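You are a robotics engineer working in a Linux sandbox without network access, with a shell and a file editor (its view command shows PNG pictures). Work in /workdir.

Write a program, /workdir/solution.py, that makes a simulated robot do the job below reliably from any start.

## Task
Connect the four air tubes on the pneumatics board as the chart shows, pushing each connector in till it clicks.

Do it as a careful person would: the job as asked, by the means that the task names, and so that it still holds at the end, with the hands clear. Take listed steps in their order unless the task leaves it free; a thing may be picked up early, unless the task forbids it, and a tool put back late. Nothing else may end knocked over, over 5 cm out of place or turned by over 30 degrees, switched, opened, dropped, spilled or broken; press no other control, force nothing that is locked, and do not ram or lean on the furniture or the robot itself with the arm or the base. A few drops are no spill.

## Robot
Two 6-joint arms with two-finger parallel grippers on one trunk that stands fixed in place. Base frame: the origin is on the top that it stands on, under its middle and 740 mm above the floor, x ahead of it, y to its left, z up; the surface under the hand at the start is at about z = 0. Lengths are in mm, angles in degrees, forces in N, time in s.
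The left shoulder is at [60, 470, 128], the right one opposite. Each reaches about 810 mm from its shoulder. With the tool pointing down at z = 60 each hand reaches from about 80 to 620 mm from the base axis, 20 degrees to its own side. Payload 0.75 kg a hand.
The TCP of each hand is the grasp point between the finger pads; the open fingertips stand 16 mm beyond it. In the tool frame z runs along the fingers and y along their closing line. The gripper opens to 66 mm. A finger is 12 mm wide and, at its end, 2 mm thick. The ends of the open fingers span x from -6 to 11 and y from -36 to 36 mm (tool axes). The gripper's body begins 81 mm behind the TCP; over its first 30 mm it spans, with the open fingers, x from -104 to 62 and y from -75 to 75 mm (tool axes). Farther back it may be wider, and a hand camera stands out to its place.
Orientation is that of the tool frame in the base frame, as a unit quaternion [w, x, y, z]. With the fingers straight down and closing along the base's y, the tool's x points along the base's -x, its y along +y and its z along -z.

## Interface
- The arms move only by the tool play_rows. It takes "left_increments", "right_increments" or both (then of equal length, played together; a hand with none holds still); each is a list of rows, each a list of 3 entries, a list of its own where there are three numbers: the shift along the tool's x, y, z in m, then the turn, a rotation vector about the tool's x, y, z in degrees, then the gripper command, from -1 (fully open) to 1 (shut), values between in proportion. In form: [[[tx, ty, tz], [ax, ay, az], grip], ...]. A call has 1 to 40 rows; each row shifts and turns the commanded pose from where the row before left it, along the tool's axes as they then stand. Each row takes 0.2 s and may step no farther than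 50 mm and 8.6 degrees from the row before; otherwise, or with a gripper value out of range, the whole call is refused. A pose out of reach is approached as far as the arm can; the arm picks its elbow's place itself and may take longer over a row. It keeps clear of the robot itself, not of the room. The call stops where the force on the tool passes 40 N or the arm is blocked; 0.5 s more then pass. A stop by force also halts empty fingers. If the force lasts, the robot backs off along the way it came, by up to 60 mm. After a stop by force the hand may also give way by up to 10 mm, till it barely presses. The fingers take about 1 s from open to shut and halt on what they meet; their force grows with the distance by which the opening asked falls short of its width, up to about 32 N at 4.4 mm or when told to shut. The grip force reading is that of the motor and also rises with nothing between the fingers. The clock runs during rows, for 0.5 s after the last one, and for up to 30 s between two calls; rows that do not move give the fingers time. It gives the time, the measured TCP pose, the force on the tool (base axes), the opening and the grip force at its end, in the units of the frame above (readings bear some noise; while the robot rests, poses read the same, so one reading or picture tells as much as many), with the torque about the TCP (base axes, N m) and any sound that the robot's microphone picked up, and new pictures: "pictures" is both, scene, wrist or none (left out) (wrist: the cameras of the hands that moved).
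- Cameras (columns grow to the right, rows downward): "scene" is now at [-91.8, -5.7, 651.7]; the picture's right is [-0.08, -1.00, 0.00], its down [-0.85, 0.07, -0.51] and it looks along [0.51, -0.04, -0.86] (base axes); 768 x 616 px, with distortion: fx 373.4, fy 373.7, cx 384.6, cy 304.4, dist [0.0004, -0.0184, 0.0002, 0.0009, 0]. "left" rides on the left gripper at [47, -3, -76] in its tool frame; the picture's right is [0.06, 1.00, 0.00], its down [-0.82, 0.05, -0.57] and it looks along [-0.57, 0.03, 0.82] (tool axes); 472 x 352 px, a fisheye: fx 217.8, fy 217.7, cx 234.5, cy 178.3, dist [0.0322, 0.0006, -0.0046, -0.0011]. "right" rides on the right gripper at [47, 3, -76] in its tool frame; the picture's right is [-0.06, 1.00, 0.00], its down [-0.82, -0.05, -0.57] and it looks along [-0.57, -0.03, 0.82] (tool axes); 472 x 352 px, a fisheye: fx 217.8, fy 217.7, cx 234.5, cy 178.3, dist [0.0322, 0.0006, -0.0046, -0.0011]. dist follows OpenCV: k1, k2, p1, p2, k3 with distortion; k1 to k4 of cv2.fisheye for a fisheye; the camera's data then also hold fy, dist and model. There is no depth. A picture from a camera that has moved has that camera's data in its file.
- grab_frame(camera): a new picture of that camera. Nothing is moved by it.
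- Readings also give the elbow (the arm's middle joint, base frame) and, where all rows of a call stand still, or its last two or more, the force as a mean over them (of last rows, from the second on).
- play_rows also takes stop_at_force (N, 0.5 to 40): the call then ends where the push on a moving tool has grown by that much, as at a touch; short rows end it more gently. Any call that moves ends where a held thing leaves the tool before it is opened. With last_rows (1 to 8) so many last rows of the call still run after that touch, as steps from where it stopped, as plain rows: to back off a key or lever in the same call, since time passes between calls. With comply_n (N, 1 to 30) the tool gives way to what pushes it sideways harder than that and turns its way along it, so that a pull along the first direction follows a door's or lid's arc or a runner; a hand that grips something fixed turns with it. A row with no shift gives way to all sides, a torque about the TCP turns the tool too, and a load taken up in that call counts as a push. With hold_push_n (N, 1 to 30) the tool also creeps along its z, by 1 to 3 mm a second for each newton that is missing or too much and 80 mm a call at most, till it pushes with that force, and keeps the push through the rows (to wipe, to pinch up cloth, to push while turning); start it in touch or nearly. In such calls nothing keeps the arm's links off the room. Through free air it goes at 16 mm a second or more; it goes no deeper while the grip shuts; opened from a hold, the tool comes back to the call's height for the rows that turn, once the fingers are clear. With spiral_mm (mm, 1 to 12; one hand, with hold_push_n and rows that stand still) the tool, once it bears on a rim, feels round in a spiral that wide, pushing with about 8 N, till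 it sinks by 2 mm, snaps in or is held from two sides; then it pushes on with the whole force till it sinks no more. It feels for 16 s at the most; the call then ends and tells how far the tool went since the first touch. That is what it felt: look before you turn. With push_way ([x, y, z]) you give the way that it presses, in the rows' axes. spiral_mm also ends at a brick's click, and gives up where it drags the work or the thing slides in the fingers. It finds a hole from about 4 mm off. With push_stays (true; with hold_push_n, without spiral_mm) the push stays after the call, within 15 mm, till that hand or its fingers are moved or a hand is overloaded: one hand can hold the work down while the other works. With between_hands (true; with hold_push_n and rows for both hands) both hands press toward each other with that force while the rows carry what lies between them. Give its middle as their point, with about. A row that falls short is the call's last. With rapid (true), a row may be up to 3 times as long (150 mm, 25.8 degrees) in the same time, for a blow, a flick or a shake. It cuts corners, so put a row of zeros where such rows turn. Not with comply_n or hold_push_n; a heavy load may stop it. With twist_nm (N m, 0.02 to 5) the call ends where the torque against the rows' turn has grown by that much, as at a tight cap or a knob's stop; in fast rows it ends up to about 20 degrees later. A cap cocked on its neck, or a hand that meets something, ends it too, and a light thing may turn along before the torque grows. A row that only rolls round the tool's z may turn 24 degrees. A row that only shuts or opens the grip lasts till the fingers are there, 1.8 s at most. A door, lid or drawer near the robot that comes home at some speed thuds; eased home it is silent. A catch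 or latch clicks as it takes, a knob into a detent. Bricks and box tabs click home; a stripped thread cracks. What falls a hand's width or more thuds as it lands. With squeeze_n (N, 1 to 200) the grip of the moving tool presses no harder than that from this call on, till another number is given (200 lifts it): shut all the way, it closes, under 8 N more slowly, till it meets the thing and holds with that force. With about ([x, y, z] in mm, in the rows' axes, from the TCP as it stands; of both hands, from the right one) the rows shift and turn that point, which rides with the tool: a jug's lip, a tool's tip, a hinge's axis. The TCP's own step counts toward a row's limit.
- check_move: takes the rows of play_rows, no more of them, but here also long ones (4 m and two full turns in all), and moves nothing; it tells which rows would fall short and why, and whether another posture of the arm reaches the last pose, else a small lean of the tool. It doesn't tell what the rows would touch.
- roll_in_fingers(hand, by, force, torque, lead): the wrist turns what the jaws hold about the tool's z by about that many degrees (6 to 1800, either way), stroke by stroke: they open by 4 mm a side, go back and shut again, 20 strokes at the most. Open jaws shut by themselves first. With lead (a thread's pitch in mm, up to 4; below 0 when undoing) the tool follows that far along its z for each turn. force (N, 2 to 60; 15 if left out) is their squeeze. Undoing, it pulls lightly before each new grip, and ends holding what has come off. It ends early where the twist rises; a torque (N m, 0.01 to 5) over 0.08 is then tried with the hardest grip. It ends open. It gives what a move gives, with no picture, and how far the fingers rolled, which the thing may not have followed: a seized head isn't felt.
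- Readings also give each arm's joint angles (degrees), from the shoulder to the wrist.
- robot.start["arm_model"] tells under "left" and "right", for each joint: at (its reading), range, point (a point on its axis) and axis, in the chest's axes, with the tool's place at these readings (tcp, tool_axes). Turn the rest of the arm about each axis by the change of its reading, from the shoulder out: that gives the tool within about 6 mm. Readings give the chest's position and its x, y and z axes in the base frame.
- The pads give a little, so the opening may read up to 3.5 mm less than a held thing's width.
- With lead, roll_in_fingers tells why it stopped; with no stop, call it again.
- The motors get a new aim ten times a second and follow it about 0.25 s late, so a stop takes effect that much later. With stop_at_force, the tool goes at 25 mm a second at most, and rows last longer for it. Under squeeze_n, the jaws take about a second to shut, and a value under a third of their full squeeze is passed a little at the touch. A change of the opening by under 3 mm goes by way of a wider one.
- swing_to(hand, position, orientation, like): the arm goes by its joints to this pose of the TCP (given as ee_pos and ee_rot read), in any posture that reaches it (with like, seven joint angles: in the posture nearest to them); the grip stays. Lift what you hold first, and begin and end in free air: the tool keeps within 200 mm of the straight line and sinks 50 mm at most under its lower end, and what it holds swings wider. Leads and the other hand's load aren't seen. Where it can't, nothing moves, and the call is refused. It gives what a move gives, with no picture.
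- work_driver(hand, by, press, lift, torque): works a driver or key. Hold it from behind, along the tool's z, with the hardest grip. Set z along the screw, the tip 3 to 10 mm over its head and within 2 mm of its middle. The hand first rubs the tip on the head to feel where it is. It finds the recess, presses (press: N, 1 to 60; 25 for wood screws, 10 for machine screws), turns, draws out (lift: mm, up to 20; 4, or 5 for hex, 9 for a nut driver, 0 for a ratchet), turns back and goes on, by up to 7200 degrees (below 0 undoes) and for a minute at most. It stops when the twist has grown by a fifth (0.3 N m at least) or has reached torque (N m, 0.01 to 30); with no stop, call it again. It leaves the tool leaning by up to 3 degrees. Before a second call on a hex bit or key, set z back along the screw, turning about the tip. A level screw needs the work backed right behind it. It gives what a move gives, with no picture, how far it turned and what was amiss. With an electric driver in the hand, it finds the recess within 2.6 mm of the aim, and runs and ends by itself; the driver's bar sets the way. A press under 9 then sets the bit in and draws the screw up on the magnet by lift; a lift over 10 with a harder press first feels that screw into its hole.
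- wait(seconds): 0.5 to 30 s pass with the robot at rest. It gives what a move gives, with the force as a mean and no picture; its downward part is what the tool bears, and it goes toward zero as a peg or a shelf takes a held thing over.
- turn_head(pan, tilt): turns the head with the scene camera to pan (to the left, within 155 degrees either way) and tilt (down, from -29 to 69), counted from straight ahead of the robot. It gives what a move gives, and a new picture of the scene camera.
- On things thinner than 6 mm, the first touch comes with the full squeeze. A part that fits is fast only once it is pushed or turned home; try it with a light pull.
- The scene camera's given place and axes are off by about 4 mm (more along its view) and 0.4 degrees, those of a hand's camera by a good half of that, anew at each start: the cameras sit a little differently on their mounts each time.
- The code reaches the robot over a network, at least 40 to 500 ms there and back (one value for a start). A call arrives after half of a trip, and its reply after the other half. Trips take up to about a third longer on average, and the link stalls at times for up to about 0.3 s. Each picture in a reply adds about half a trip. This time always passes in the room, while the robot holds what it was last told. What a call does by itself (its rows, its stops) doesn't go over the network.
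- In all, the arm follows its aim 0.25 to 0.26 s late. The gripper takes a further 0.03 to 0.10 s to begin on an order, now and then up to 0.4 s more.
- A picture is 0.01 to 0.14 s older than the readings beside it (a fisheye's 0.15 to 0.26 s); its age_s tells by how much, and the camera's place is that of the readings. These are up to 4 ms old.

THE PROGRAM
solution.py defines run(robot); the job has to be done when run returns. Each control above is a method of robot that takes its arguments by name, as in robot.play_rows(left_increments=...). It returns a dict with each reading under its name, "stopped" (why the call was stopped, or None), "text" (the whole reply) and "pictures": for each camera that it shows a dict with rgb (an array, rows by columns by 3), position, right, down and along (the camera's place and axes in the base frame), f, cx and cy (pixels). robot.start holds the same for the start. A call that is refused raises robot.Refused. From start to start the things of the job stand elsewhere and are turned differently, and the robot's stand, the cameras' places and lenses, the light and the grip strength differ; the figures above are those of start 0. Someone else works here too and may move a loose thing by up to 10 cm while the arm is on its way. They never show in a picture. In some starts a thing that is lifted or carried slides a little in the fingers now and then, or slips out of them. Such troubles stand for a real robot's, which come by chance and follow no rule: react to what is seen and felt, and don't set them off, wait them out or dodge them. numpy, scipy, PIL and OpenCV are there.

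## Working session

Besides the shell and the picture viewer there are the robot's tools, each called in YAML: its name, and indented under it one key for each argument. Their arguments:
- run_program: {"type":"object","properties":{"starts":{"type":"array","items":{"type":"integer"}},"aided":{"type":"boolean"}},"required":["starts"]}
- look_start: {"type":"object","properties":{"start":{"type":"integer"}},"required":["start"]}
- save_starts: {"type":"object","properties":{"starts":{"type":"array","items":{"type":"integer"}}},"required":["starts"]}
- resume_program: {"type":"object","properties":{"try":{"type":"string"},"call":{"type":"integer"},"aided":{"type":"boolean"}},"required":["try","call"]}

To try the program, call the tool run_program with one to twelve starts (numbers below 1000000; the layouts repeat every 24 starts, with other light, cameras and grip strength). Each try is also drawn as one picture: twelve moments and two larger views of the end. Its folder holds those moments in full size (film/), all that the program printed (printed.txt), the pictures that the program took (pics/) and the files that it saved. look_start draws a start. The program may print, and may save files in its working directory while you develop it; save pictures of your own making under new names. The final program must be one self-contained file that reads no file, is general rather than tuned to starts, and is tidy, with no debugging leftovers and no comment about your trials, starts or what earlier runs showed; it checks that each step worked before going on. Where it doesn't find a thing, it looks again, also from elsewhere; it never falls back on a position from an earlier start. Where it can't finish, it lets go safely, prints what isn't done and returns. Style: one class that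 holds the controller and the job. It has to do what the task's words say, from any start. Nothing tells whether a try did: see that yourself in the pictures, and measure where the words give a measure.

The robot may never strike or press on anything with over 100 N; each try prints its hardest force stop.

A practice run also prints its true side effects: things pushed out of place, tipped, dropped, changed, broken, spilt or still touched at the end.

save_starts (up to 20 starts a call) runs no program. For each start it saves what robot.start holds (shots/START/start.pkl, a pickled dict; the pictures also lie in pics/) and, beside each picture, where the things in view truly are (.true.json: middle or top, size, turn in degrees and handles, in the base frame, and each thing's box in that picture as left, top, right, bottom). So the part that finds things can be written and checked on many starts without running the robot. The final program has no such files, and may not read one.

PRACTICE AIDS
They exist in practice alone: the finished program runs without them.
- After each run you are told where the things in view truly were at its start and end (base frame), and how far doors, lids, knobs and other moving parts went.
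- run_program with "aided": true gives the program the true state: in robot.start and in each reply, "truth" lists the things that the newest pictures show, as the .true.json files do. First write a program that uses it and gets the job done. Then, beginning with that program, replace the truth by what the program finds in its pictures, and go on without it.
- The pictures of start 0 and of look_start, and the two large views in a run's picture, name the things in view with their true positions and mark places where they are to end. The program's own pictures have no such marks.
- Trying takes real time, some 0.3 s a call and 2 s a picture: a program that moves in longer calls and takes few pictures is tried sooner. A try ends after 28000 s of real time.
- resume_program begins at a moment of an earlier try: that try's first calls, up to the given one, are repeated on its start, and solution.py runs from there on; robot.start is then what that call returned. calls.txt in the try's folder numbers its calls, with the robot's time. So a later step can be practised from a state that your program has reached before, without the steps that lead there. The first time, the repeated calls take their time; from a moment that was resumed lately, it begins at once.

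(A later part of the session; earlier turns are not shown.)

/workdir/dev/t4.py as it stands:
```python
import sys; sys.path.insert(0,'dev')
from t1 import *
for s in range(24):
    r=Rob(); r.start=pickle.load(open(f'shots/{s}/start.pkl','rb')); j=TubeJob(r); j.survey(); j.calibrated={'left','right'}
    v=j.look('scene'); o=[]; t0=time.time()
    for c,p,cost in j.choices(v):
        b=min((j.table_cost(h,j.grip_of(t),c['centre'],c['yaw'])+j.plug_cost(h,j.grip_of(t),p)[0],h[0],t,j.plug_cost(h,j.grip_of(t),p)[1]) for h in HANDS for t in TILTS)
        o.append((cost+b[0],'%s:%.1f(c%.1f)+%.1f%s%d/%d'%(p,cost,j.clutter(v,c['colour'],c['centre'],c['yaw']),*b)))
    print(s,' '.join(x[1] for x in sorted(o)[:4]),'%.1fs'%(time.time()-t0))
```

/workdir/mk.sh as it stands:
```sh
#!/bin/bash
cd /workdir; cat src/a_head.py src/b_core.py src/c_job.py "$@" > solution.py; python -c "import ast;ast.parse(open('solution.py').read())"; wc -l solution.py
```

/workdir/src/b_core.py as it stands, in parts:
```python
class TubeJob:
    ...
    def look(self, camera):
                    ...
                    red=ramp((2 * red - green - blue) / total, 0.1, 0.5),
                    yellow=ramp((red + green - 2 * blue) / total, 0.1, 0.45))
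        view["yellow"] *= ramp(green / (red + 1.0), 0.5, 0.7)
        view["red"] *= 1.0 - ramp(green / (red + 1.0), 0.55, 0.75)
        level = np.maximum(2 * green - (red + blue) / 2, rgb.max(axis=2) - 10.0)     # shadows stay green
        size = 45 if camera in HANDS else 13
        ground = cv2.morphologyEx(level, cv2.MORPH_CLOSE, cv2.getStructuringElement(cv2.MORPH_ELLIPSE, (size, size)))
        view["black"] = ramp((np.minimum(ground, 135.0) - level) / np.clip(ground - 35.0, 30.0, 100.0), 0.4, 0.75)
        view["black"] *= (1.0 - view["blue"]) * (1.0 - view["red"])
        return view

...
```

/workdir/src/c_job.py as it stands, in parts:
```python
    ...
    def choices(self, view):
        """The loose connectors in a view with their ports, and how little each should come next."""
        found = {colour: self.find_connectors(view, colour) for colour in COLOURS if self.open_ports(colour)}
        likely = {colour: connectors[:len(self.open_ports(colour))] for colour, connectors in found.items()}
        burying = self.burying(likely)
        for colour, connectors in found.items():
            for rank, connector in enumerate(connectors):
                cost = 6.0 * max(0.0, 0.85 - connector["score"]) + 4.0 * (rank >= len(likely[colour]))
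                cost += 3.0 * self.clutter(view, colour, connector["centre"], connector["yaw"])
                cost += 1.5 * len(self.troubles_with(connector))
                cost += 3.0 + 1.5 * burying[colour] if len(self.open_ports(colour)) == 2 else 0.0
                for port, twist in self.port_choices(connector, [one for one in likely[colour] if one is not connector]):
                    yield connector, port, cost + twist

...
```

```bash
cd /workdir && python - <<'E'
p='src/b_core.py'; s=open(p).read()
s=s.replace('''        view["black"] *= (1.0 - view["blue"]) * (1.0 - view["red"])
''','''        view["black"] *= 1.0 - cv2.dilate(np.maximum(view["blue"], view["red"]), np.ones((3, 3)))
''')
open(p,'w').write(s)
p='src/c_job.py'; s=open(p).read()
s=s.replace("3.0 + 1.5 * burying","3.0 + 2.5 * burying")
open(p,'w').write(s)
E
python dev/t4.py | cut -c1-110; ./mk.sh dev/dbg.py
```

```text
0 1:3.3(c0.1)+0.7r30/0 G:3.0(c0.0)+2.4r30/20 B:5.0(c0.3)+0.8r30/-10 1:4.9(c0.1)+2.0r38/0 1.1s
1 4:4.9(c0.0)+0.4r30/0 G:3.2(c0.0)+2.4r30/20 1:3.6(c0.2)+2.5l30/-20 4:6.4(c0.0)+0.5r30/0 0.9s
2 1:3.6(c0.2)+2.0l30/-20 G:4.3(c0.0)+1.8r30/20 4:5.0(c0.0)+1.4r22/0 A:5.0(c0.0)+1.6r22/0 1.1s
3 1:3.1(c0.0)+1.2r30/0 G:3.0(c0.0)+2.5r38/20 1:4.6(c0.0)+2.0r38/0 G:4.5(c0.0)+2.2r38/20 0.9s
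4 4:3.0(c0.0)+0.7r30/0 A:3.0(c0.0)+1.4r14/10 A:4.5(c0.0)+0.9r30/0 4:4.5(c0.0)+1.5r22/0 1.0s
5 1:3.7(c0.2)+3.0l30/-20 G:4.8(c0.0)+3.0r38/20 1:5.2(c0.2)+3.0l30/-20 4:8.0(c0.0)+0.8r30/0 1.0s
6 1:3.7(c0.0)+0.5r30/0 4:4.6(c0.0)+0.3r30/0 G:3.3(c0.1)+2.5r30/20 1:5.3(c0.1)+1.0r30/0 1.0s
7 B:3.8(c0.3)+0.6r30/-10 1:4.0(c0.0)+0.8r30/0 B:5.2(c0.2)+0.6r30/-10 1:5.6(c0.1)+2.2r38/0 0.9s
8 G:3.0(c0.0)+2.3r30/20 1:4.5(c0.2)+1.0r30/0 4:4.7(c0.0)+0.8r30/0 G:4.7(c0.1)+2.3r30/20 1.1s
9 1:3.3(c0.1)+0.4r30/0 1:4.6(c0.0)+0.9r30/0 G:3.0(c0.0)+2.8r30/20 G:4.5(c0.0)+3.1r30/20 0.9s
10 G:3.0(c0.0)+1.9r30/20 1:5.6(c0.0)+0.3r30/0 G:4.5(c0.0)+2.5r22/20 P2:7.0(c0.5)+0.4r30/0 1.5s
11 1:4.6(c0.5)+0.6r30/0 4:5.5(c0.0)+0.5r30/0 G:3.8(c0.0)+2.4r30/20 A:5.5(c0.0)+0.9r30/0 1.3s
12 1:4.8(c0.2)+0.8r30/0 G:3.2(c0.1)+2.5r30/20 G:4.5(c0.0)+2.5r30/20 P1:7.0(c0.0)+0.8r30/10 1.1s
13 1:3.2(c0.1)+0.9r30/0 1:4.7(c0.1)+1.7r38/0 4:7.1(c0.0)+0.3r30/0 G:4.6(c0.0)+3.0r38/20 1.5s
14 1:3.3(c0.1)+0.8r30/0 G:3.0(c0.0)+3.1r30/20 1:5.1(c0.2)+1.3r38/0 P2:7.6(c0.2)+1.4l30/-10 1.2s
15 1:3.2(c0.1)+0.4r30/0 1:4.9(c0.1)+0.5r30/0 P2:7.0(c0.1)+0.8r30/0 B:7.3(c0.3)+1.2r30/-10 1.0s
16 A:4.1(c0.0)+0.5r30/0 G:3.0(c0.0)+2.1r30/20 4:4.1(c0.0)+1.4r38/0 1:5.2(c0.0)+0.7r30/0 1.5s
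17 G:3.0(c0.0)+3.0r38/20 1:5.1(c0.1)+1.6r30/0 G:4.5(c0.0)+3.2r38/20 4:8.0(c0.0)+0.5r30/0 2.3s
18 1:3.0(c0.0)+0.4r30/0 1:4.6(c0.0)+0.5r30/0 A:5.7(c0.0)+0.4r30/0 G:3.7(c0.0)+3.0r38/20 1.5s
19 G:3.0(c0.0)+1.6r30/20 G:4.5(c0.0)+1.7r30/20 P1:7.0(c0.0)+0.7r30/10 4:7.0(c0.0)+1.2r22/0 0.9s
20 G:3.3(c0.1)+1.8r30/20 1:4.9(c0.1)+0.3r30/0 G:4.5(c0.0)+1.8r30/20 1:6.5(c0.1)+0.4r30/0 2.0s
21 1:3.2(c0.1)+0.3r30/0 G:3.0(c0.0)+1.2r30/20 1:4.8(c0.1)+0.3r30/0 G:4.5(c0.0)+1.2r30/20 1.3s
22 G:3.0(c0.0)+2.0r30/20 G:4.5(c0.0)+2.3r30/20 P1:7.0(c0.0)+1.2r22/10 1:6.7(c0.3)+2.1l30/-20 1.6s
23 1:4.4(c0.0)+0.3r30/0 P2:4.5(c0.0)+0.8r30/10 1:6.0(c0.0)+0.4r30/0 G:3.0(c0.0)+3.7r38/20 1.1s
1159 solution.py
```

run_program:
  starts: [0,12]
  aided: true

```text
start 0: the program ran to its end; ended at 871 s after 631 calls; force stops 0; side effects: none; picture: runs/014_start0/film.png
truly, at the start (base frame, mm): yellow air tube middle [196.0, -210.0, 3.0]; yellow connector middle [296.0, -172.0, 7.0], turned -84.0 degrees; yellow connector middle [302.0, -226.0, 7.0], turned -85.0 degrees; blue air tube middle [252.0, 51.0, 3.0]; blue connector middle [349.0, 95.0, 7.0], turned -80.0 degrees; blue connector middle [358.0, 42.0, 7.0], turned -80.0 degrees; black air tube middle [294.0, -242.0, 3.0]; black connector middle [371.0, -168.0, 7.0], turned -61.0 degrees; black connector middle [397.0, -216.0, 7.0], turned -61.0 degrees; red air tube middle [242.0, -85.0, 3.0]; red connector middle [327.0, -21.0, 7.0], turned -68.0 degrees; red connector middle [348.0, -71.0, 7.0], turned -68.0 degrees; exhaust silencer middle [420.0, 334.0, 32.0], turned -90.0 degrees; valve terminal leaflet middle [587.0, 570.0, 133.0], turned -90.0 degrees; solenoid coil middle [341.0, 352.0, 14.0], turned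 -90.0 degrees; exhaust silencer middle [420.0, 282.0, 32.0], turned -90.0 degrees
truly, at the end (base frame, mm): yellow air tube middle [314.0, 64.0, 24.0]; yellow connector middle [413.0, 105.0, 42.0], turned -90.0 degrees; yellow connector middle [415.0, 25.0, 42.0], turned -90.0 degrees; blue air tube middle [314.0, -65.0, 22.0]; blue connector middle [415.0, -20.0, 42.0], turned -90.0 degrees; blue connector middle [413.0, -110.0, 42.0], turned -90.0 degrees; black air tube middle [316.0, -217.0, 23.0]; black connector middle [415.0, -155.0, 42.0], turned -90.0 degrees; black connector middle [414.0, -280.0, 42.0], turned -91.0 degrees; red air tube middle [248.0, -68.0, 3.0]; red connector middle [328.0, -20.0, 7.0], turned -83.0 degrees; red connector middle [364.0, -62.0, 7.0], turned -79.0 degrees; exhaust silencer middle [420.0, 334.0, 32.0], turned -90.0 degrees; valve terminal leaflet middle [587.0, 570.0, 133.0], turned -90.0 degrees; solenoid coil middle [341.0, 352.0, 14.0], turned -90.0 degrees; exhaust silencer middle [420.0, 282.0, 32.0], turned -90.0 degrees
[  65.8 s] blue connector drawn clear of another tube
[ 108.4 s] blue connector drawn clear of another tube
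[ 149.5 s] blue connector drawn clear of another tube
[ 191.2 s] blue connector drawn clear of another tube
[ 254.0 s] blue connector clicked into port 1
[ 345.3 s] blue connector clicked into port P2
[ 386.2 s] yellow connector drawn clear of another tube
[ 426.5 s] yellow connector drawn clear of another tube
[ 465.0 s] yellow connector drawn clear of another tube
[ 504.5 s] yellow connector drawn clear of another tube
[ 577.2 s] yellow connector clicked into port G
[ 649.9 s] yellow connector clicked into port P1
[ 709.6 s] black connector clicked into port 4
[ 788.0 s] black connector clicked into port A
[ 828.5 s] red connector drawn clear of another tube
[ 868.1 s] red connector drawn clear of another tube
Not done: red at 2, red at B

start 12: the program ran to its end; ended at 749 s after 539 calls; force stops 1, the hardest at 40 N; side effects: none; picture: runs/014_start12/film.png
truly, at the start (base frame, mm): yellow air tube middle [238.0, -171.0, 3.0]; yellow connector middle [339.0, -177.0, 7.0], turned -113.0 degrees; yellow connector middle [332.0, -232.0, 7.0], turned -110.0 degrees; blue air tube middle [199.0, 65.0, 3.0]; blue connector middle [304.0, 48.0, 7.0], turned -114.0 degrees; blue connector middle [282.0, -2.0, 7.0], turned -114.0 degrees; black air tube middle [175.0, -299.0, 3.0]; black connector middle [282.0, -293.0, 7.0], turned -101.0 degrees; black connector middle [271.0, -345.0, 7.0], turned -101.0 degrees; red air tube middle [204.0, -57.0, 5.0]; red connector middle [302.0, -45.0, 9.0], turned 104.0 degrees; red connector middle [304.0, -71.0, 7.0], turned 75.0 degrees; exhaust silencer middle [420.0, 334.0, 32.0], turned -90.0 degrees; valve terminal leaflet middle [587.0, 570.0, 133.0], turned -90.0 degrees; solenoid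 coil middle [341.0, 352.0, 14.0], turned -90.0 degrees; exhaust silencer middle [420.0, 282.0, 32.0], turned -90.0 degrees
truly, at the end (base frame, mm): yellow air tube middle [292.0, 28.0, 16.0]; yellow connector middle [414.0, 105.0, 42.0], turned -90.0 degrees; yellow connector middle [291.0, -134.0, 7.0], turned -177.0 degrees; blue air tube middle [313.0, -67.0, 24.0]; blue connector middle [413.0, -20.0, 42.0], turned -90.0 degrees; blue connector middle [414.0, -110.0, 42.0], turned -90.0 degrees; black air tube middle [175.0, -299.0, 3.0]; black connector middle [282.0, -293.0, 7.0], turned -101.0 degrees; black connector middle [271.0, -346.0, 7.0], turned -101.0 degrees; red air tube middle [205.0, -57.0, 4.0]; red connector middle [302.0, -45.0, 8.0], turned 106.0 degrees; red connector middle [306.0, -71.0, 7.0], turned 73.0 degrees; exhaust silencer middle [420.0, 334.0, 32.0], turned -90.0 degrees; valve terminal leaflet middle [587.0, 570.0, 133.0], turned -90.0 degrees; solenoid coil middle [341.0, 352.0, 14.0], turned -90.0 degrees; exhaust silencer middle [420.0, 282.0, 32.0], turned -90.0 degrees
[  63.2 s] blue connector drawn clear of another tube
[ 102.4 s] yellow connector drawn clear of another tube
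[ 124.3 s] the right arm stopped: stopped in row 1 (right hand): the force on the tool passed its limit at 40 N (the readings are from after the stop); the commanded pose is now the measured one
[ 136.4 s] the yellow connector is not where it was seen
[ 181.6 s] blue connector drawn clear of another tube
[ 216.0 s] blue connector drawn clear of another tube
[ 252.6 s] blue connector drawn clear of another tube
[ 315.7 s] blue connector clicked into port 1
[ 377.6 s] blue connector clicked into port P2
[ 413.2 s] yellow connector drawn clear of another tube
[ 448.9 s] yellow connector drawn clear of another tube
[ 482.8 s] yellow connector drawn clear of another tube
[ 546.0 s] the right arm stopped: stopped in row 4 (right hand): the arm was blocked; the commanded pose is now the measured one
[ 652.6 s] yellow connector clicked into port G
[ 702.2 s] the fingers did not get round the connector
[ 740.4 s] the left fingers do not hold the connector (opening 0.0)
Not done: yellow at P1, black at 4, red at 2, black at A, red at B
```

```bash
cd /workdir; cut -c1-250 runs/014_start0/out.txt | sed -n '10,24p;/191.2 NOTE/,/788.0/p' | grep -v -E "ring|carried|heard" | head -90
```

```text
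  25.4 #8 PLAN blue [349.1  42.3] yaw 9 sc 0.98 clut 0.10 ('right', 30.0, '1')
  33.0  #10 again2 [348.4  42.1   6.2] [ 1.5  0.5 -2.3] yaw 9->9 p0 sc 0.91 cov 0.01 TRUE[ 5.6 -0.8  0.8] y10 t90
  42.8   touch [-0.5 -0.1 -1.3] 9 [ -5.  -14.2   9.6]
  42.8  #11 again1 [346.5  41.4   6.2] [-2.  -0.7  0. ] yaw 9->8 p0 sc 0.81 cov 0.04 TRUE[ 7.6 -0.   0.8] y10 t90
  42.8   crowding 0.258
  60.7   touch [ 0.4  0.3 -0.3] 12 [-2.7 -6.   8.8]
  65.8 NOTE blue connector drawn clear of another tube
  69.0 #12 PLAN blue [340.9  12.1] yaw 0 sc 0.98 clut 0.04 ('right', 30.0, '1')
  77.2  #14 again2 [340.7  11.3   5. ] [ 1.8  0.3 -2.5] yaw 0->0 p1 sc 0.93 cov 0.01 TRUE[ 4.3 -1.3  2. ] y-1 t90
  86.0   touch [-0.2  1.6 -0.1] 8 [1.4 7.5 8.8]
  86.0  #15 again1 [340.2  11.1   5. ] [-0.4 -0.3  0. ] yaw 0->-1 p1 sc 0.82 cov 0.02 TRUE[ 4.8 -0.9  2. ] y-1 t90
  86.0   crowding 0.118
 102.9   touch [-0.3  0.2 -1.4] 12 [-2.1 -7.8  6. ]
 191.2 NOTE blue connector drawn clear of another tube
 194.5 #24 PLAN blue [339.5  12.8] yaw 0 sc 0.97 clut 0.10 ('right', 30.0, '1')
 202.2  #26 again2 [339.2  12.2   5.1] [-1.  -0.7  1.6] yaw 0->0 p0 sc 0.93 cov 0.01 TRUE[ 4.8 -1.2  1.9] y0 t90
 211.2   touch [ 0.8  0.6 -0. ] 8 [ 1.8 -0.3  4.4]
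 211.2  #27 again1 [338.7  11.5   5.1] [-0.5 -0.6  0. ] yaw 0->0 p0 sc 0.82 cov 0.02 TRUE[ 5.3 -0.5  1.9] y0 t90
 211.2   crowding 0.111
 224.9  #28 held [ 2.  -0.  13.1] -> [ 1.3  0.1 12.9] tilt 29->30 sc 0.78 w 11.5 t90 TRUE[ 8.  -0.4  0.6] y0 t89
 244.8   insert roll 0.0 True True -6.8(6) -5.2(6) -3.8(6) -2.4(6)[-0.1,-0.5] -2.0(7) -0.9(7) -0.3(9) 1.2(9)[0.2,-0.2] 2.6(9) 3.2(11) 4.2(12) 4.2(12)[0.1,-0.5] 5.4(12) 5.5(14) 5.9(13) 8.4(15)[-0.3,0.1]
 248.3   pull True 8.5(3)[0.2,-0.1] 8.4(-11)
 254.0 NOTE blue connector clicked into port 1
 256.7 #30 PLAN blue [341.1  89.9] yaw 53 sc 0.95 clut 0.01 ('right', 30.0, 'P2')
 264.6  #32 again2 [340.9  89.4   3.2] [ 0.3  0.3 -3.3] yaw 53->55 p0 sc 0.77 cov 0.00 TRUE[3.8 2.3 2.8] y54 t90
 273.9   touch [ 0.6 -0.1  3.1] 8 [ -4.7 -11.7   7.6]
 273.9  #33 again1 [342.9  92.7   3.2] [2.  3.2 0. ] yaw 55->53 p0 sc 0.86 cov 0.01 TRUE[ 1.7 -0.9  2.8] y54 t90
 273.9   crowding 0.324
 286.3  #34 held [-0.8  0.  18.3] -> [-0.6 -0.  18.4] tilt 30->29 sc 0.81 w 11.1 t88 TRUE[ 0.5 -0.4  3.5] y1 t90
 304.9   insert roll 0.0 False False -6.5(6) -5.0(6) -3.1(6) -1.9(6)[0.2,0.4] 0.1(6) 1.8(3) 3.3(2) 3.7(5)[0.5,-0.0] 3.7(6) 3.8(9) 3.8(9) 3.9(10)[0.5,-0.2] 4.0(12) 4.0(10)
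 311.9  #37 held [-0.6 -0.  18.4] -> [-0.6 -0.1 18.4] tilt 29->28 sc 0.82 w 11.0 t89 TRUE[ 0.4 -0.4  3.5] y1 t89
 334.8   insert roll 0.0 True True -4.7(6) -3.9(7)[0.7,0.1] -2.1(5) -0.6(5) 1.1(7) 1.4(8)[-0.1,-1.2] 1.8(8) 2.1(3) 2.1(3) 4.6(6)[-0.3,-1.7] 5.5(10) 8.3(12) 8.9(15) 9.6(17)[-0.4,-1.6] 10.2(20) 14.5(20)
 339.3   pull True 14.4(2)[0.1,-2.1] 14.2(-11)
 345.3 NOTE blue connector clicked into port P2
 348.4 #39 PLAN yellow [ 287.4 -170. ] yaw 7 sc 0.97 clut 0.00 ('right', 30.0, 'G')
 355.5  #41 again2 [ 282.2 -172.3    7.3] [ 1.8 -0.3 -1.2] yaw 6->6 p1 sc 0.90 cov 0.01 TRUE[ 9.8 -0.2 -0.3] y6 t90
 366.4   touch [-0.2  1.1 -1.5] 10 [-3.1 -3.8 14.1]
 366.4  #42 again1 [ 281.2 -172.5    7.3] [-1.1 -0.2  0. ] yaw 6->6 p1 sc 0.80 cov 0.03 TRUE[10.9  0.  -0.3] y6 t90
 366.4   crowding 0.249
 380.8   touch [1.2 0.9 0.7] 9 [-1.  -0.3 16.4]
 386.2 NOTE yellow connector drawn clear of another tube
 388.7 #43 PLAN yellow [ 301.1 -167.1] yaw 2 sc 0.95 clut 0.00 ('right', 30.0, 'G')
 395.6  #45 again2 [ 296.7 -169.5    7. ] [ 1.9 -0.5 -1.5] yaw 1->1 p2 sc 0.90 cov 0.01 TRUE[ 9.3 -0.5  0. ] y1 t90
 406.5   touch [ 0.3 -0.  -1.1] 10 [-7.  -9.  20.5]
 406.5  #46 again1 [ 296.  -169.6    7. ] [-0.7 -0.1  0. ] yaw 1->0 p2 sc 0.81 cov 0.03 TRUE[10.  -0.4  0. ] y1 t90
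 406.5   crowding 0.241
 421.1   touch [0.7 1.6 0.5] 9 [-1.5 -0.1 12.8]
 426.5 NOTE yellow connector drawn clear of another tube
 429.0 #47 PLAN yellow [ 300.1 -164.7] yaw 1 sc 0.97 clut 0.00 ('right', 30.0, 'G')
 435.9  #49 again2 [ 297.  -167.2    6.1] [-0.7  0.2  0.6] yaw 0->1 p2 sc 0.92 cov 0.00 TRUE[ 8.  -0.8  0.9] y1 t90
 444.8   touch [ 1.2 -0.4 -0.1] 8 [-6.8 -9.4 19.3]
 444.8  #50 again1 [ 296.6 -167.2    6.1] [-0.4 -0.   0. ] yaw 1->0 p2 sc 0.83 cov 0.02 TRUE[ 8.4 -0.8  0.9] y1 t90
 444.8   crowding 0.202
 459.6   touch [ 1.7  0.6 -0.5] 10 [ 1.1 -3.2 12.3]
 465.0 NOTE yellow connector drawn clear of another tube
 467.5 #51 PLAN yellow [ 299.1 -165.7] yaw 1 sc 0.96 clut 0.00 ('right', 30.0, 'G')
 474.4  #53 again2 [ 294.6 -168.     7.1] [ 1.8 -0.6 -1.4] yaw 1->1 p2 sc 0.90 cov 0.00 TRUE[ 9.4 -1.1 -0.1] y1 t90
 485.1   touch [ 0.5  0.3 -1. ] 10 [-2.1 -0.7 15.1]
 485.1  #54 again1 [ 294.  -168.1    7.1] [-0.6 -0.1  0. ] yaw 1->0 p2 sc 0.81 cov 0.03 TRUE[10.  -1.  -0.1] y1 t90
 485.1   crowding 0.218
 499.0   touch [1.4 1.5 0.6] 9 [1.2 1.3 7.2]
 504.5 NOTE yellow connector drawn clear of another tube
 506.9 #55 PLAN yellow [ 300.9 -165.5] yaw 1 sc 0.96 clut 0.00 ('right', 30.0, 'G')
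 513.8  #57 again2 [ 295.8 -167.4    7.3] [ 0.5 -0.  -0.2] yaw 1->1 p1 sc 0.90 cov 0.01 TRUE[10.2 -0.7 -0.3] y1 t90
 524.6   touch [-0.3 -0.2 -1.3] 10 [ -8.8 -11.4  21.4]
 524.6  #58 again1 [ 295.5 -168.     7.3] [-0.2 -0.7  0. ] yaw 1->0 p1 sc 0.81 cov 0.04 TRUE[10.5  0.  -0.3] y1 t90
 524.6   crowding 0.242
 544.0  #59 held [ 0.1 -0.  12.7] -> [ 0.2  0.1 12.9] tilt 28->29 sc 0.80 w 11.5 t90 TRUE[ 9.7 -0.4 -2.3] y1 t88
 565.0   insert roll 20.0 True True -5.8(8) -4.4(8) -4.3(6)[0.6,-0.3] -4.1(0) -4.2(-0) -4.2(-0) -0.9(9)[0.4,0.5] 2.0(12) 2.9(13) 4.2(15) 4.4(17)[0.0,0.5] 5.0(16) 7.3(17) 9.4(21)
 571.0   pull True 9.5(6)[0.3,0.4] 7.8(-6)
 577.2 NOTE yellow connector clicked into port G
 580.9 #61 PLAN yellow [ 295.6 -182.2] yaw -79 sc 0.97 clut 0.64 ('right', 30.0, 'P1')
 588.3  #63 again2 [ 293.3 -186.7    5.9] [-0.3 -1.4 -1.6] yaw -77->-79 p0 sc 0.88 cov 0.02 TRUE[ 5.  -1.3  0.1] y-80 t86
 598.1   touch [ 1.3 -0.1 -0.5] 9 [-1.9 -4.7 11.9]
 598.1  #64 again1 [ 295.4 -184.     5.9] [2.1 2.7 0. ] yaw -79->-83 p0 sc 0.81 cov 0.02 TRUE[ 4.2 -2.   1.1] y-82 t88
 598.1   crowding 0.208
 614.8  #65 held [ 2.8  0.  12.1] -> [ 2.8 -0.  12.3] tilt 30->30 sc 0.78 w 10.7 t90 TRUE[ 5.   0.1 -0.6] y-2 t87
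 638.8   insert roll 10.0 True True -6.8(5) -5.0(6) -2.9(4) -2.1(6)[-0.3,-0.7] -1.1(6) 0.4(7) 1.6(6) 2.5(8)[0.5,-0.1] 3.0(8) 3.3(8) 3.7(8) 3.7(8)[0.3,-0.1] 6.6(10) 7.0(13) 7.6(16) 8.8(19)[-0.5,0.2] 9.1(17) 9.6(21) 13.5(18)
 644.2   pull True 13.5(6)[-0.1,0.0] 13.2(-12)
 649.9 NOTE yellow connector clicked into port P1
 653.1 #67 PLAN black [ 363.3 -163.3] yaw 4 sc 0.96 clut 0.00 ('right', 30.0, '4')
 659.8  #69 again2 [ 362.5 -167.5    5.6] [-2.3  0.7  3.1] yaw 5->3 p1 sc 0.74 cov 0.00 TRUE[6.5 1.3 1.4] y4 t90
 669.5   touch [-0.5  1.1  0.9] 9 [-8.8 -6.1 15. ]
 669.5  #70 again1 [ 361.5 -167.2    5.6] [-1.   0.4  0. ] yaw 3->3 p1 sc 0.48 cov 0.01 TRUE[7.6 1.  1.4] y4 t90
 669.5   crowding 0.000
 678.6  #71 held [ 1.8 -0.  14.3] -> [ 1.7 -0.1 14.2] tilt 28->27 sc 0.72 w 11.4 t89 TRUE[7.6 1.1 0.1] y0 t88
 700.6   insert roll 0.0 True True -6.3(5) -5.5(6) -4.4(6) -1.9(5)[0.9,0.7] -0.8(7) -0.3(7) 0.5(7) 0.6(7)[0.2,-0.3] 1.7(10) 2.5(12) 4.7(10) 4.7(10)[-0.0,-0.3] 5.7(9) 6.2(15) 6.7(17) 7.3(20)[-0.4,-0.0] 9.4(20) 11.3(19)
 704.2   pull True 11.3(7)[-0.0,-0.5] 11.2(-11)
 709.6 NOTE black connector clicked into port 4
 712.1 #73 PLAN black [ 388.3 -215.4] yaw 4 sc 0.99 clut 0.00 ('right', 38.0, 'A')
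```

```bash
cd /workdir && ls && cat mk.sh && wc -l src/* dev/* && cat src/a_head.py
```

```text
dev
mk.sh
pics
runs
shots
solution.py
src
start0
v
#!/bin/bash
cd /workdir; cat src/a_head.py src/b_core.py src/c_job.py "$@" > solution.py; python -c "import ast;ast.parse(open('solution.py').read())"; wc -l solution.py
      172 src/a_head.py
      468 src/b_core.py
      450 src/c_job.py
   116076 dev/ba1.pkl
       73 dev/ba1.py
   106064 dev/ba2.pkl
       64 dev/ba2.py
       23 dev/ba3.pkl
       44 dev/ba3.py
       19 dev/ba4.py
       45 dev/base.py
       69 dev/dbg.py
       18 dev/e1.py
       21 dev/e2.py
       19 dev/e3.py
       14 dev/e4.py
       11 dev/e5.py
       20 dev/e6.py
       16 dev/e7.py
       11 dev/e8.py
       22 dev/e9.py
       27 dev/geo.py
       10 dev/jl.py
       27 dev/k1.py
       31 dev/kin.py
       21 dev/mont.py
       12 dev/ortho.py
       28 dev/p1.py
       13 dev/rec.py
       10 dev/show.py
       18 dev/st.py
       12 dev/st2.py
       16 dev/stiff.py
       24 dev/t1.py
       11 dev/t2.py
       26 dev/t3.py
        9 dev/t4.py
        8 dev/v.py
   224022 total
"""Connects the four air tubes on the pneumatics board as the chart shows.

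The scene camera finds the board, reads the chart and finds the loose connectors. Each hand
camera is calibrated against its own fingers and against the row of ports. One connector after
the other is then picked from the table, lined up with its port by sight, felt into the bore,
pushed till it clicks and tried with a light pull. Lengths are in mm, angles in degrees.
"""
from itertools import permutations

import cv2
import numpy as np
from scipy import ndimage
from scipy.optimize import least_squares
from scipy.spatial.transform import Rotation

HANDS = ("left", "right")
COLOURS = ("yellow", "blue", "red", "black")
UP = np.array([0.0, 0.0, 1.0])

# The board, in its own frame: origin on the table under the mouth of port G, x into the ports.
PORTS = {"G": 0, "P1": -80, "P2": -125, "1": -215, "4": -260, "2": -305, "A": -385, "B": -485}
PORT_HEIGHT = 42.0
RING_RADIUS, BORE_RADIUS, RING_DEPTH = 6.8, 4.0, 2.5
SEAT_DEPTH = 13.5
CHART_FOOT, CHART_LEAN = 82.0, 29.0
TAPE, WALL = 88.0, -707.0            # y of the yellow line and of the wall
OBSTACLES = np.array([              # lowest and highest corner
    [[-2, -535, 0], [70, 48, 20]],        # rail
    [[8, -510, 0], [62, 25, 80]],         # blocks
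    [[12, -28, 0], [55, 28, 125]],        # gauge
    [[18, -128, 0], [50, -78, 96]],       # supply handle
    [[18, -302, 0], [58, -242, 132]],     # valve lever
    [[-400, 140, 0], [120, 900, 60]],     # the neighbour's things
], float)

# A connector along its axis, from the middle of its coloured body: start, end, radius.
BODY, COLLAR, STEM, TUBE = (-11.5, 11.5, 6.5), (-15.0, -11.5, 4.6), (11.5, 23.0, 3.0), (-32.0, -15.0, 2.6)

# The arms.
SHOULDERS = {"left": np.array([60.0, 470.0, 128.0]), "right": np.array([60.0, -470.0, 128.0])}
MIRROR = {"left": -1.0, "right": 1.0}
UPPER_ARM, FOREARM, HAND_LENGTH = np.array([60.0, 0.0, 300.0]), 300.0, 199.75
FLANGE = np.array([[0.0, 0.0, 1.0], [0.0, 1.0, 0.0], [-1.0, 0.0, 0.0]])
SLACK = np.array([0.3, 0.4, 0.45, 0.15, 0.15, 0.1])         # friction: degrees to either side
SOFTNESS = np.array([0.75, 0.18, 0.25, 0.8, 0.35, 1.0])     # degrees per N m
FULL_OPENING, PICK_OPENING = 66.0, 25.0
PUSH_FORCE, PULL_FORCE, SNAG_FORCE = 31.0, 11.0, 20.0
TILTS, ROLLS = (30.0, 22.0, 38.0, 14.0, 6.0), (0.0, 10.0, 20.0, 30.0, -10.0, -20.0, -30.0)
HAND_BODY = np.array([[x, y, -81.0] for x in np.linspace(-104, 62, 7) for y in np.linspace(-75, 75, 7)])
FINGERTIPS = np.array([[x, y, 16.0] for x in (-6.0, 10.0) for y in (-15.0, 15.0)])
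# A finger as the hand camera sees it (tool frame, y from its pad): two corners of its end first.
FINGER = np.array([[10.0, 0.6, 16.2], [-1.0, 0.5, 13.4], [-24.5, 7.0, -55.3], [-24.5, 7.0, -79.3],
                   [20.0, 70.0, -69.3], [21.5, 70.0, -36.8], [20.0, 10.0, -36.8]])
# Where the tip is aimed, from the middle of the ring, at one attempt after the other.
SEARCH = np.array([[0, 0, 0], [0, 0, 0], [0, 0, 0], [0, 0, 2], [0, 0, -2], [0, 2, 0], [0, -2, 0], [0, 0, 0]], float)
# Where a hand stands to calibrate its arm on the ports: x, y, z in the board's frame, yaw, tilt.
LOOKOUTS = {"left": [(-110, -70, 190, -25, 35), (-70, -110, 130, -25, 40), (-75, -10, 130, 0, 25)],
            "right": [(-110, -300, 190, 0, 32), (-70, -400, 130, 15, 28), (-70, -200, 125, -15, 40),
                      (-70, -90, 135, 20, 25)]}


class Setback(Exception):
    """A step went wrong; the job lets go, looks again and goes on."""


def turn(axis, degrees):
    """Rotation matrix about the x, y or z axis."""
    c, s = np.cos(np.radians(degrees)), np.sin(np.radians(degrees))
    return np.array({"x": [[1, 0, 0], [0, c, -s], [0, s, c]],
                     "y": [[c, 0, s], [0, 1, 0], [-s, 0, c]],
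                     "z": [[c, -s, 0], [s, c, 0], [0, 0, 1]]}[axis], float)


def spin(vector):
    """Rotation matrix of a rotation vector in degrees."""
    return Rotation.from_rotvec(vector, degrees=True).as_matrix()


def wrap(degrees):
    return (degrees + 180.0) % 360.0 - 180.0


def attitude(yaw, tilt, roll=0.0):
    """Tool axes with the fingers leaning forward by tilt, rolled about the heading yaw."""
    return turn("z", yaw) @ turn("x", roll) @ turn("y", -tilt) @ np.diag([-1.0, 1.0, -1.0])


def forward(hand, joints):
    """Place and axes of the TCP at these six joint angles."""
    sign = MIRROR[hand]
    axes = turn("z", sign * joints[0]) @ turn("y", joints[1])
    place = SHOULDERS[hand] + axes @ UPPER_ARM
    axes = axes @ turn("y", joints[2] - 90.0)
    place = place + FOREARM * axes[:, 0]
    axes = axes @ turn("x", sign * joints[3]) @ turn("y", joints[4]) @ turn("x", sign * joints[5])
    return place + HAND_LENGTH * axes[:, 0], axes @ FLANGE


def inverse(hand, place, axes):
    """Joint angles for a TCP pose, with the wrist bent downward; None if out of reach."""
    sign, upper = MIRROR[hand], np.linalg.norm(UPPER_ARM)
    wrist = place - HAND_LENGTH * axes[:, 2] - SHOULDERS[hand]
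    span = np.linalg.norm(wrist)
    if not 20.0 < span < upper + FOREARM - 1.0:
        return None
    crank = np.degrees(np.arctan2(UPPER_ARM[0], UPPER_ARM[2]))
    waist = np.degrees(np.arctan2(wrist[1], wrist[0]))
    shoulder = np.degrees(np.arccos(wrist[2] / span)
                          - np.arccos((upper ** 2 + span ** 2 - FOREARM ** 2) / (2 * upper * span))) - crank
    elbow = np.degrees(np.arccos((span ** 2 - upper ** 2 - FOREARM ** 2) / (2 * upper * FOREARM))) + crank
    rest = (turn("z", waist) @ turn("y", shoulder + elbow - 90.0)).T @ axes @ FLANGE.T
    roll, pitch, twist = np.degrees([np.arctan2(rest[1, 0], -rest[2, 0]), np.arccos(np.clip(rest[0, 0], -1, 1)),
                                     np.arctan2(rest[0, 1], rest[0, 2])])
    return np.array([sign * waist, shoulder, elbow, sign * roll, pitch, sign * twist])


def derivative(function, at, step=1e-3):
    """Numerical Jacobian."""
    here = function(at)
    return np.stack([(function(at + step * unit) - here) / step for unit in np.eye(len(at))], axis=-1)


def project(view, points):
    """Pixels at which a view shows these points."""
    x, y, z = ((np.reshape(points, (-1, 3)) - view["origin"]) @ view["axes"]).T
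    k = view["dist"]
    if view["model"] == "fisheye":
        radius = np.hypot(x, y) + 1e-9
        angle = np.arctan2(radius, z)
        scale = angle * np.polyval([k[3], k[2], k[1], k[0], 1.0], angle ** 2) / radius
        a, b = x * scale, y * scale
    else:
        x, y = x / z, y / z
        r2 = x * x + y * y
        scale = np.polyval([k[4], k[1], k[0], 1.0], r2)
        a = x * scale + 2 * k[2] * x * y + k[3] * (r2 + 2 * x * x)
        b = y * scale + 2 * k[3] * x * y + k[2] * (r2 + 2 * y * y)
    return np.stack([a * view["f"] + view["cx"], b * view["fy"] + view["cy"]], axis=1)


def sample(view, image, points):
    """What an image of this view holds at a two-dimensional array of points."""
    pixels = project(view, points).reshape(*points.shape[:2], 2).astype(np.float32)
    return cv2.remap(image, pixels[..., 0], pixels[..., 1], cv2.INTER_LINEAR)


def lattice(origin, first, first_steps, second, second_steps):
    """A two-dimensional array of points on a plane."""
    return (origin + np.multiply.outer(first_steps, first)[:, None]
            + np.multiply.outer(second_steps, second)[None])


def cylinder(view, centre, axis, part):
    """Pixels of both end circles of a cylinder (start, end, radius) along an axis."""
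    side = np.cross(axis, centre - view["origin"] + 1e-6)
    side /= np.linalg.norm(side)
    angles = np.linspace(0.0, 2 * np.pi, 20, endpoint=False)
    rim = part[2] * (np.outer(np.cos(angles), side) + np.outer(np.sin(angles), np.cross(side, axis)))
    return project(view, np.concatenate([centre + part[0] * axis + rim, centre + part[1] * axis + rim]))


def depth_inside(pixels, outline):
    """How far pixels lie inside the convex hull of an outline; negative outside."""
    corners = outline[cv2.convexHull(outline.astype(np.float32), returnPoints=False).ravel()]
    edges = np.roll(corners, -1, axis=0) - corners
    normals = np.stack([-edges[:, 1], edges[:, 0]], axis=1) / (np.linalg.norm(edges, axis=1)[:, None] + 1e-9)
    return (pixels @ normals.T - (corners * normals).sum(axis=1)).min(axis=1)


def ramp(value, low, high):
    """0 at low, 1 at high."""
    return np.clip((value - low) / (high - low), 0.0, 1.0)
```

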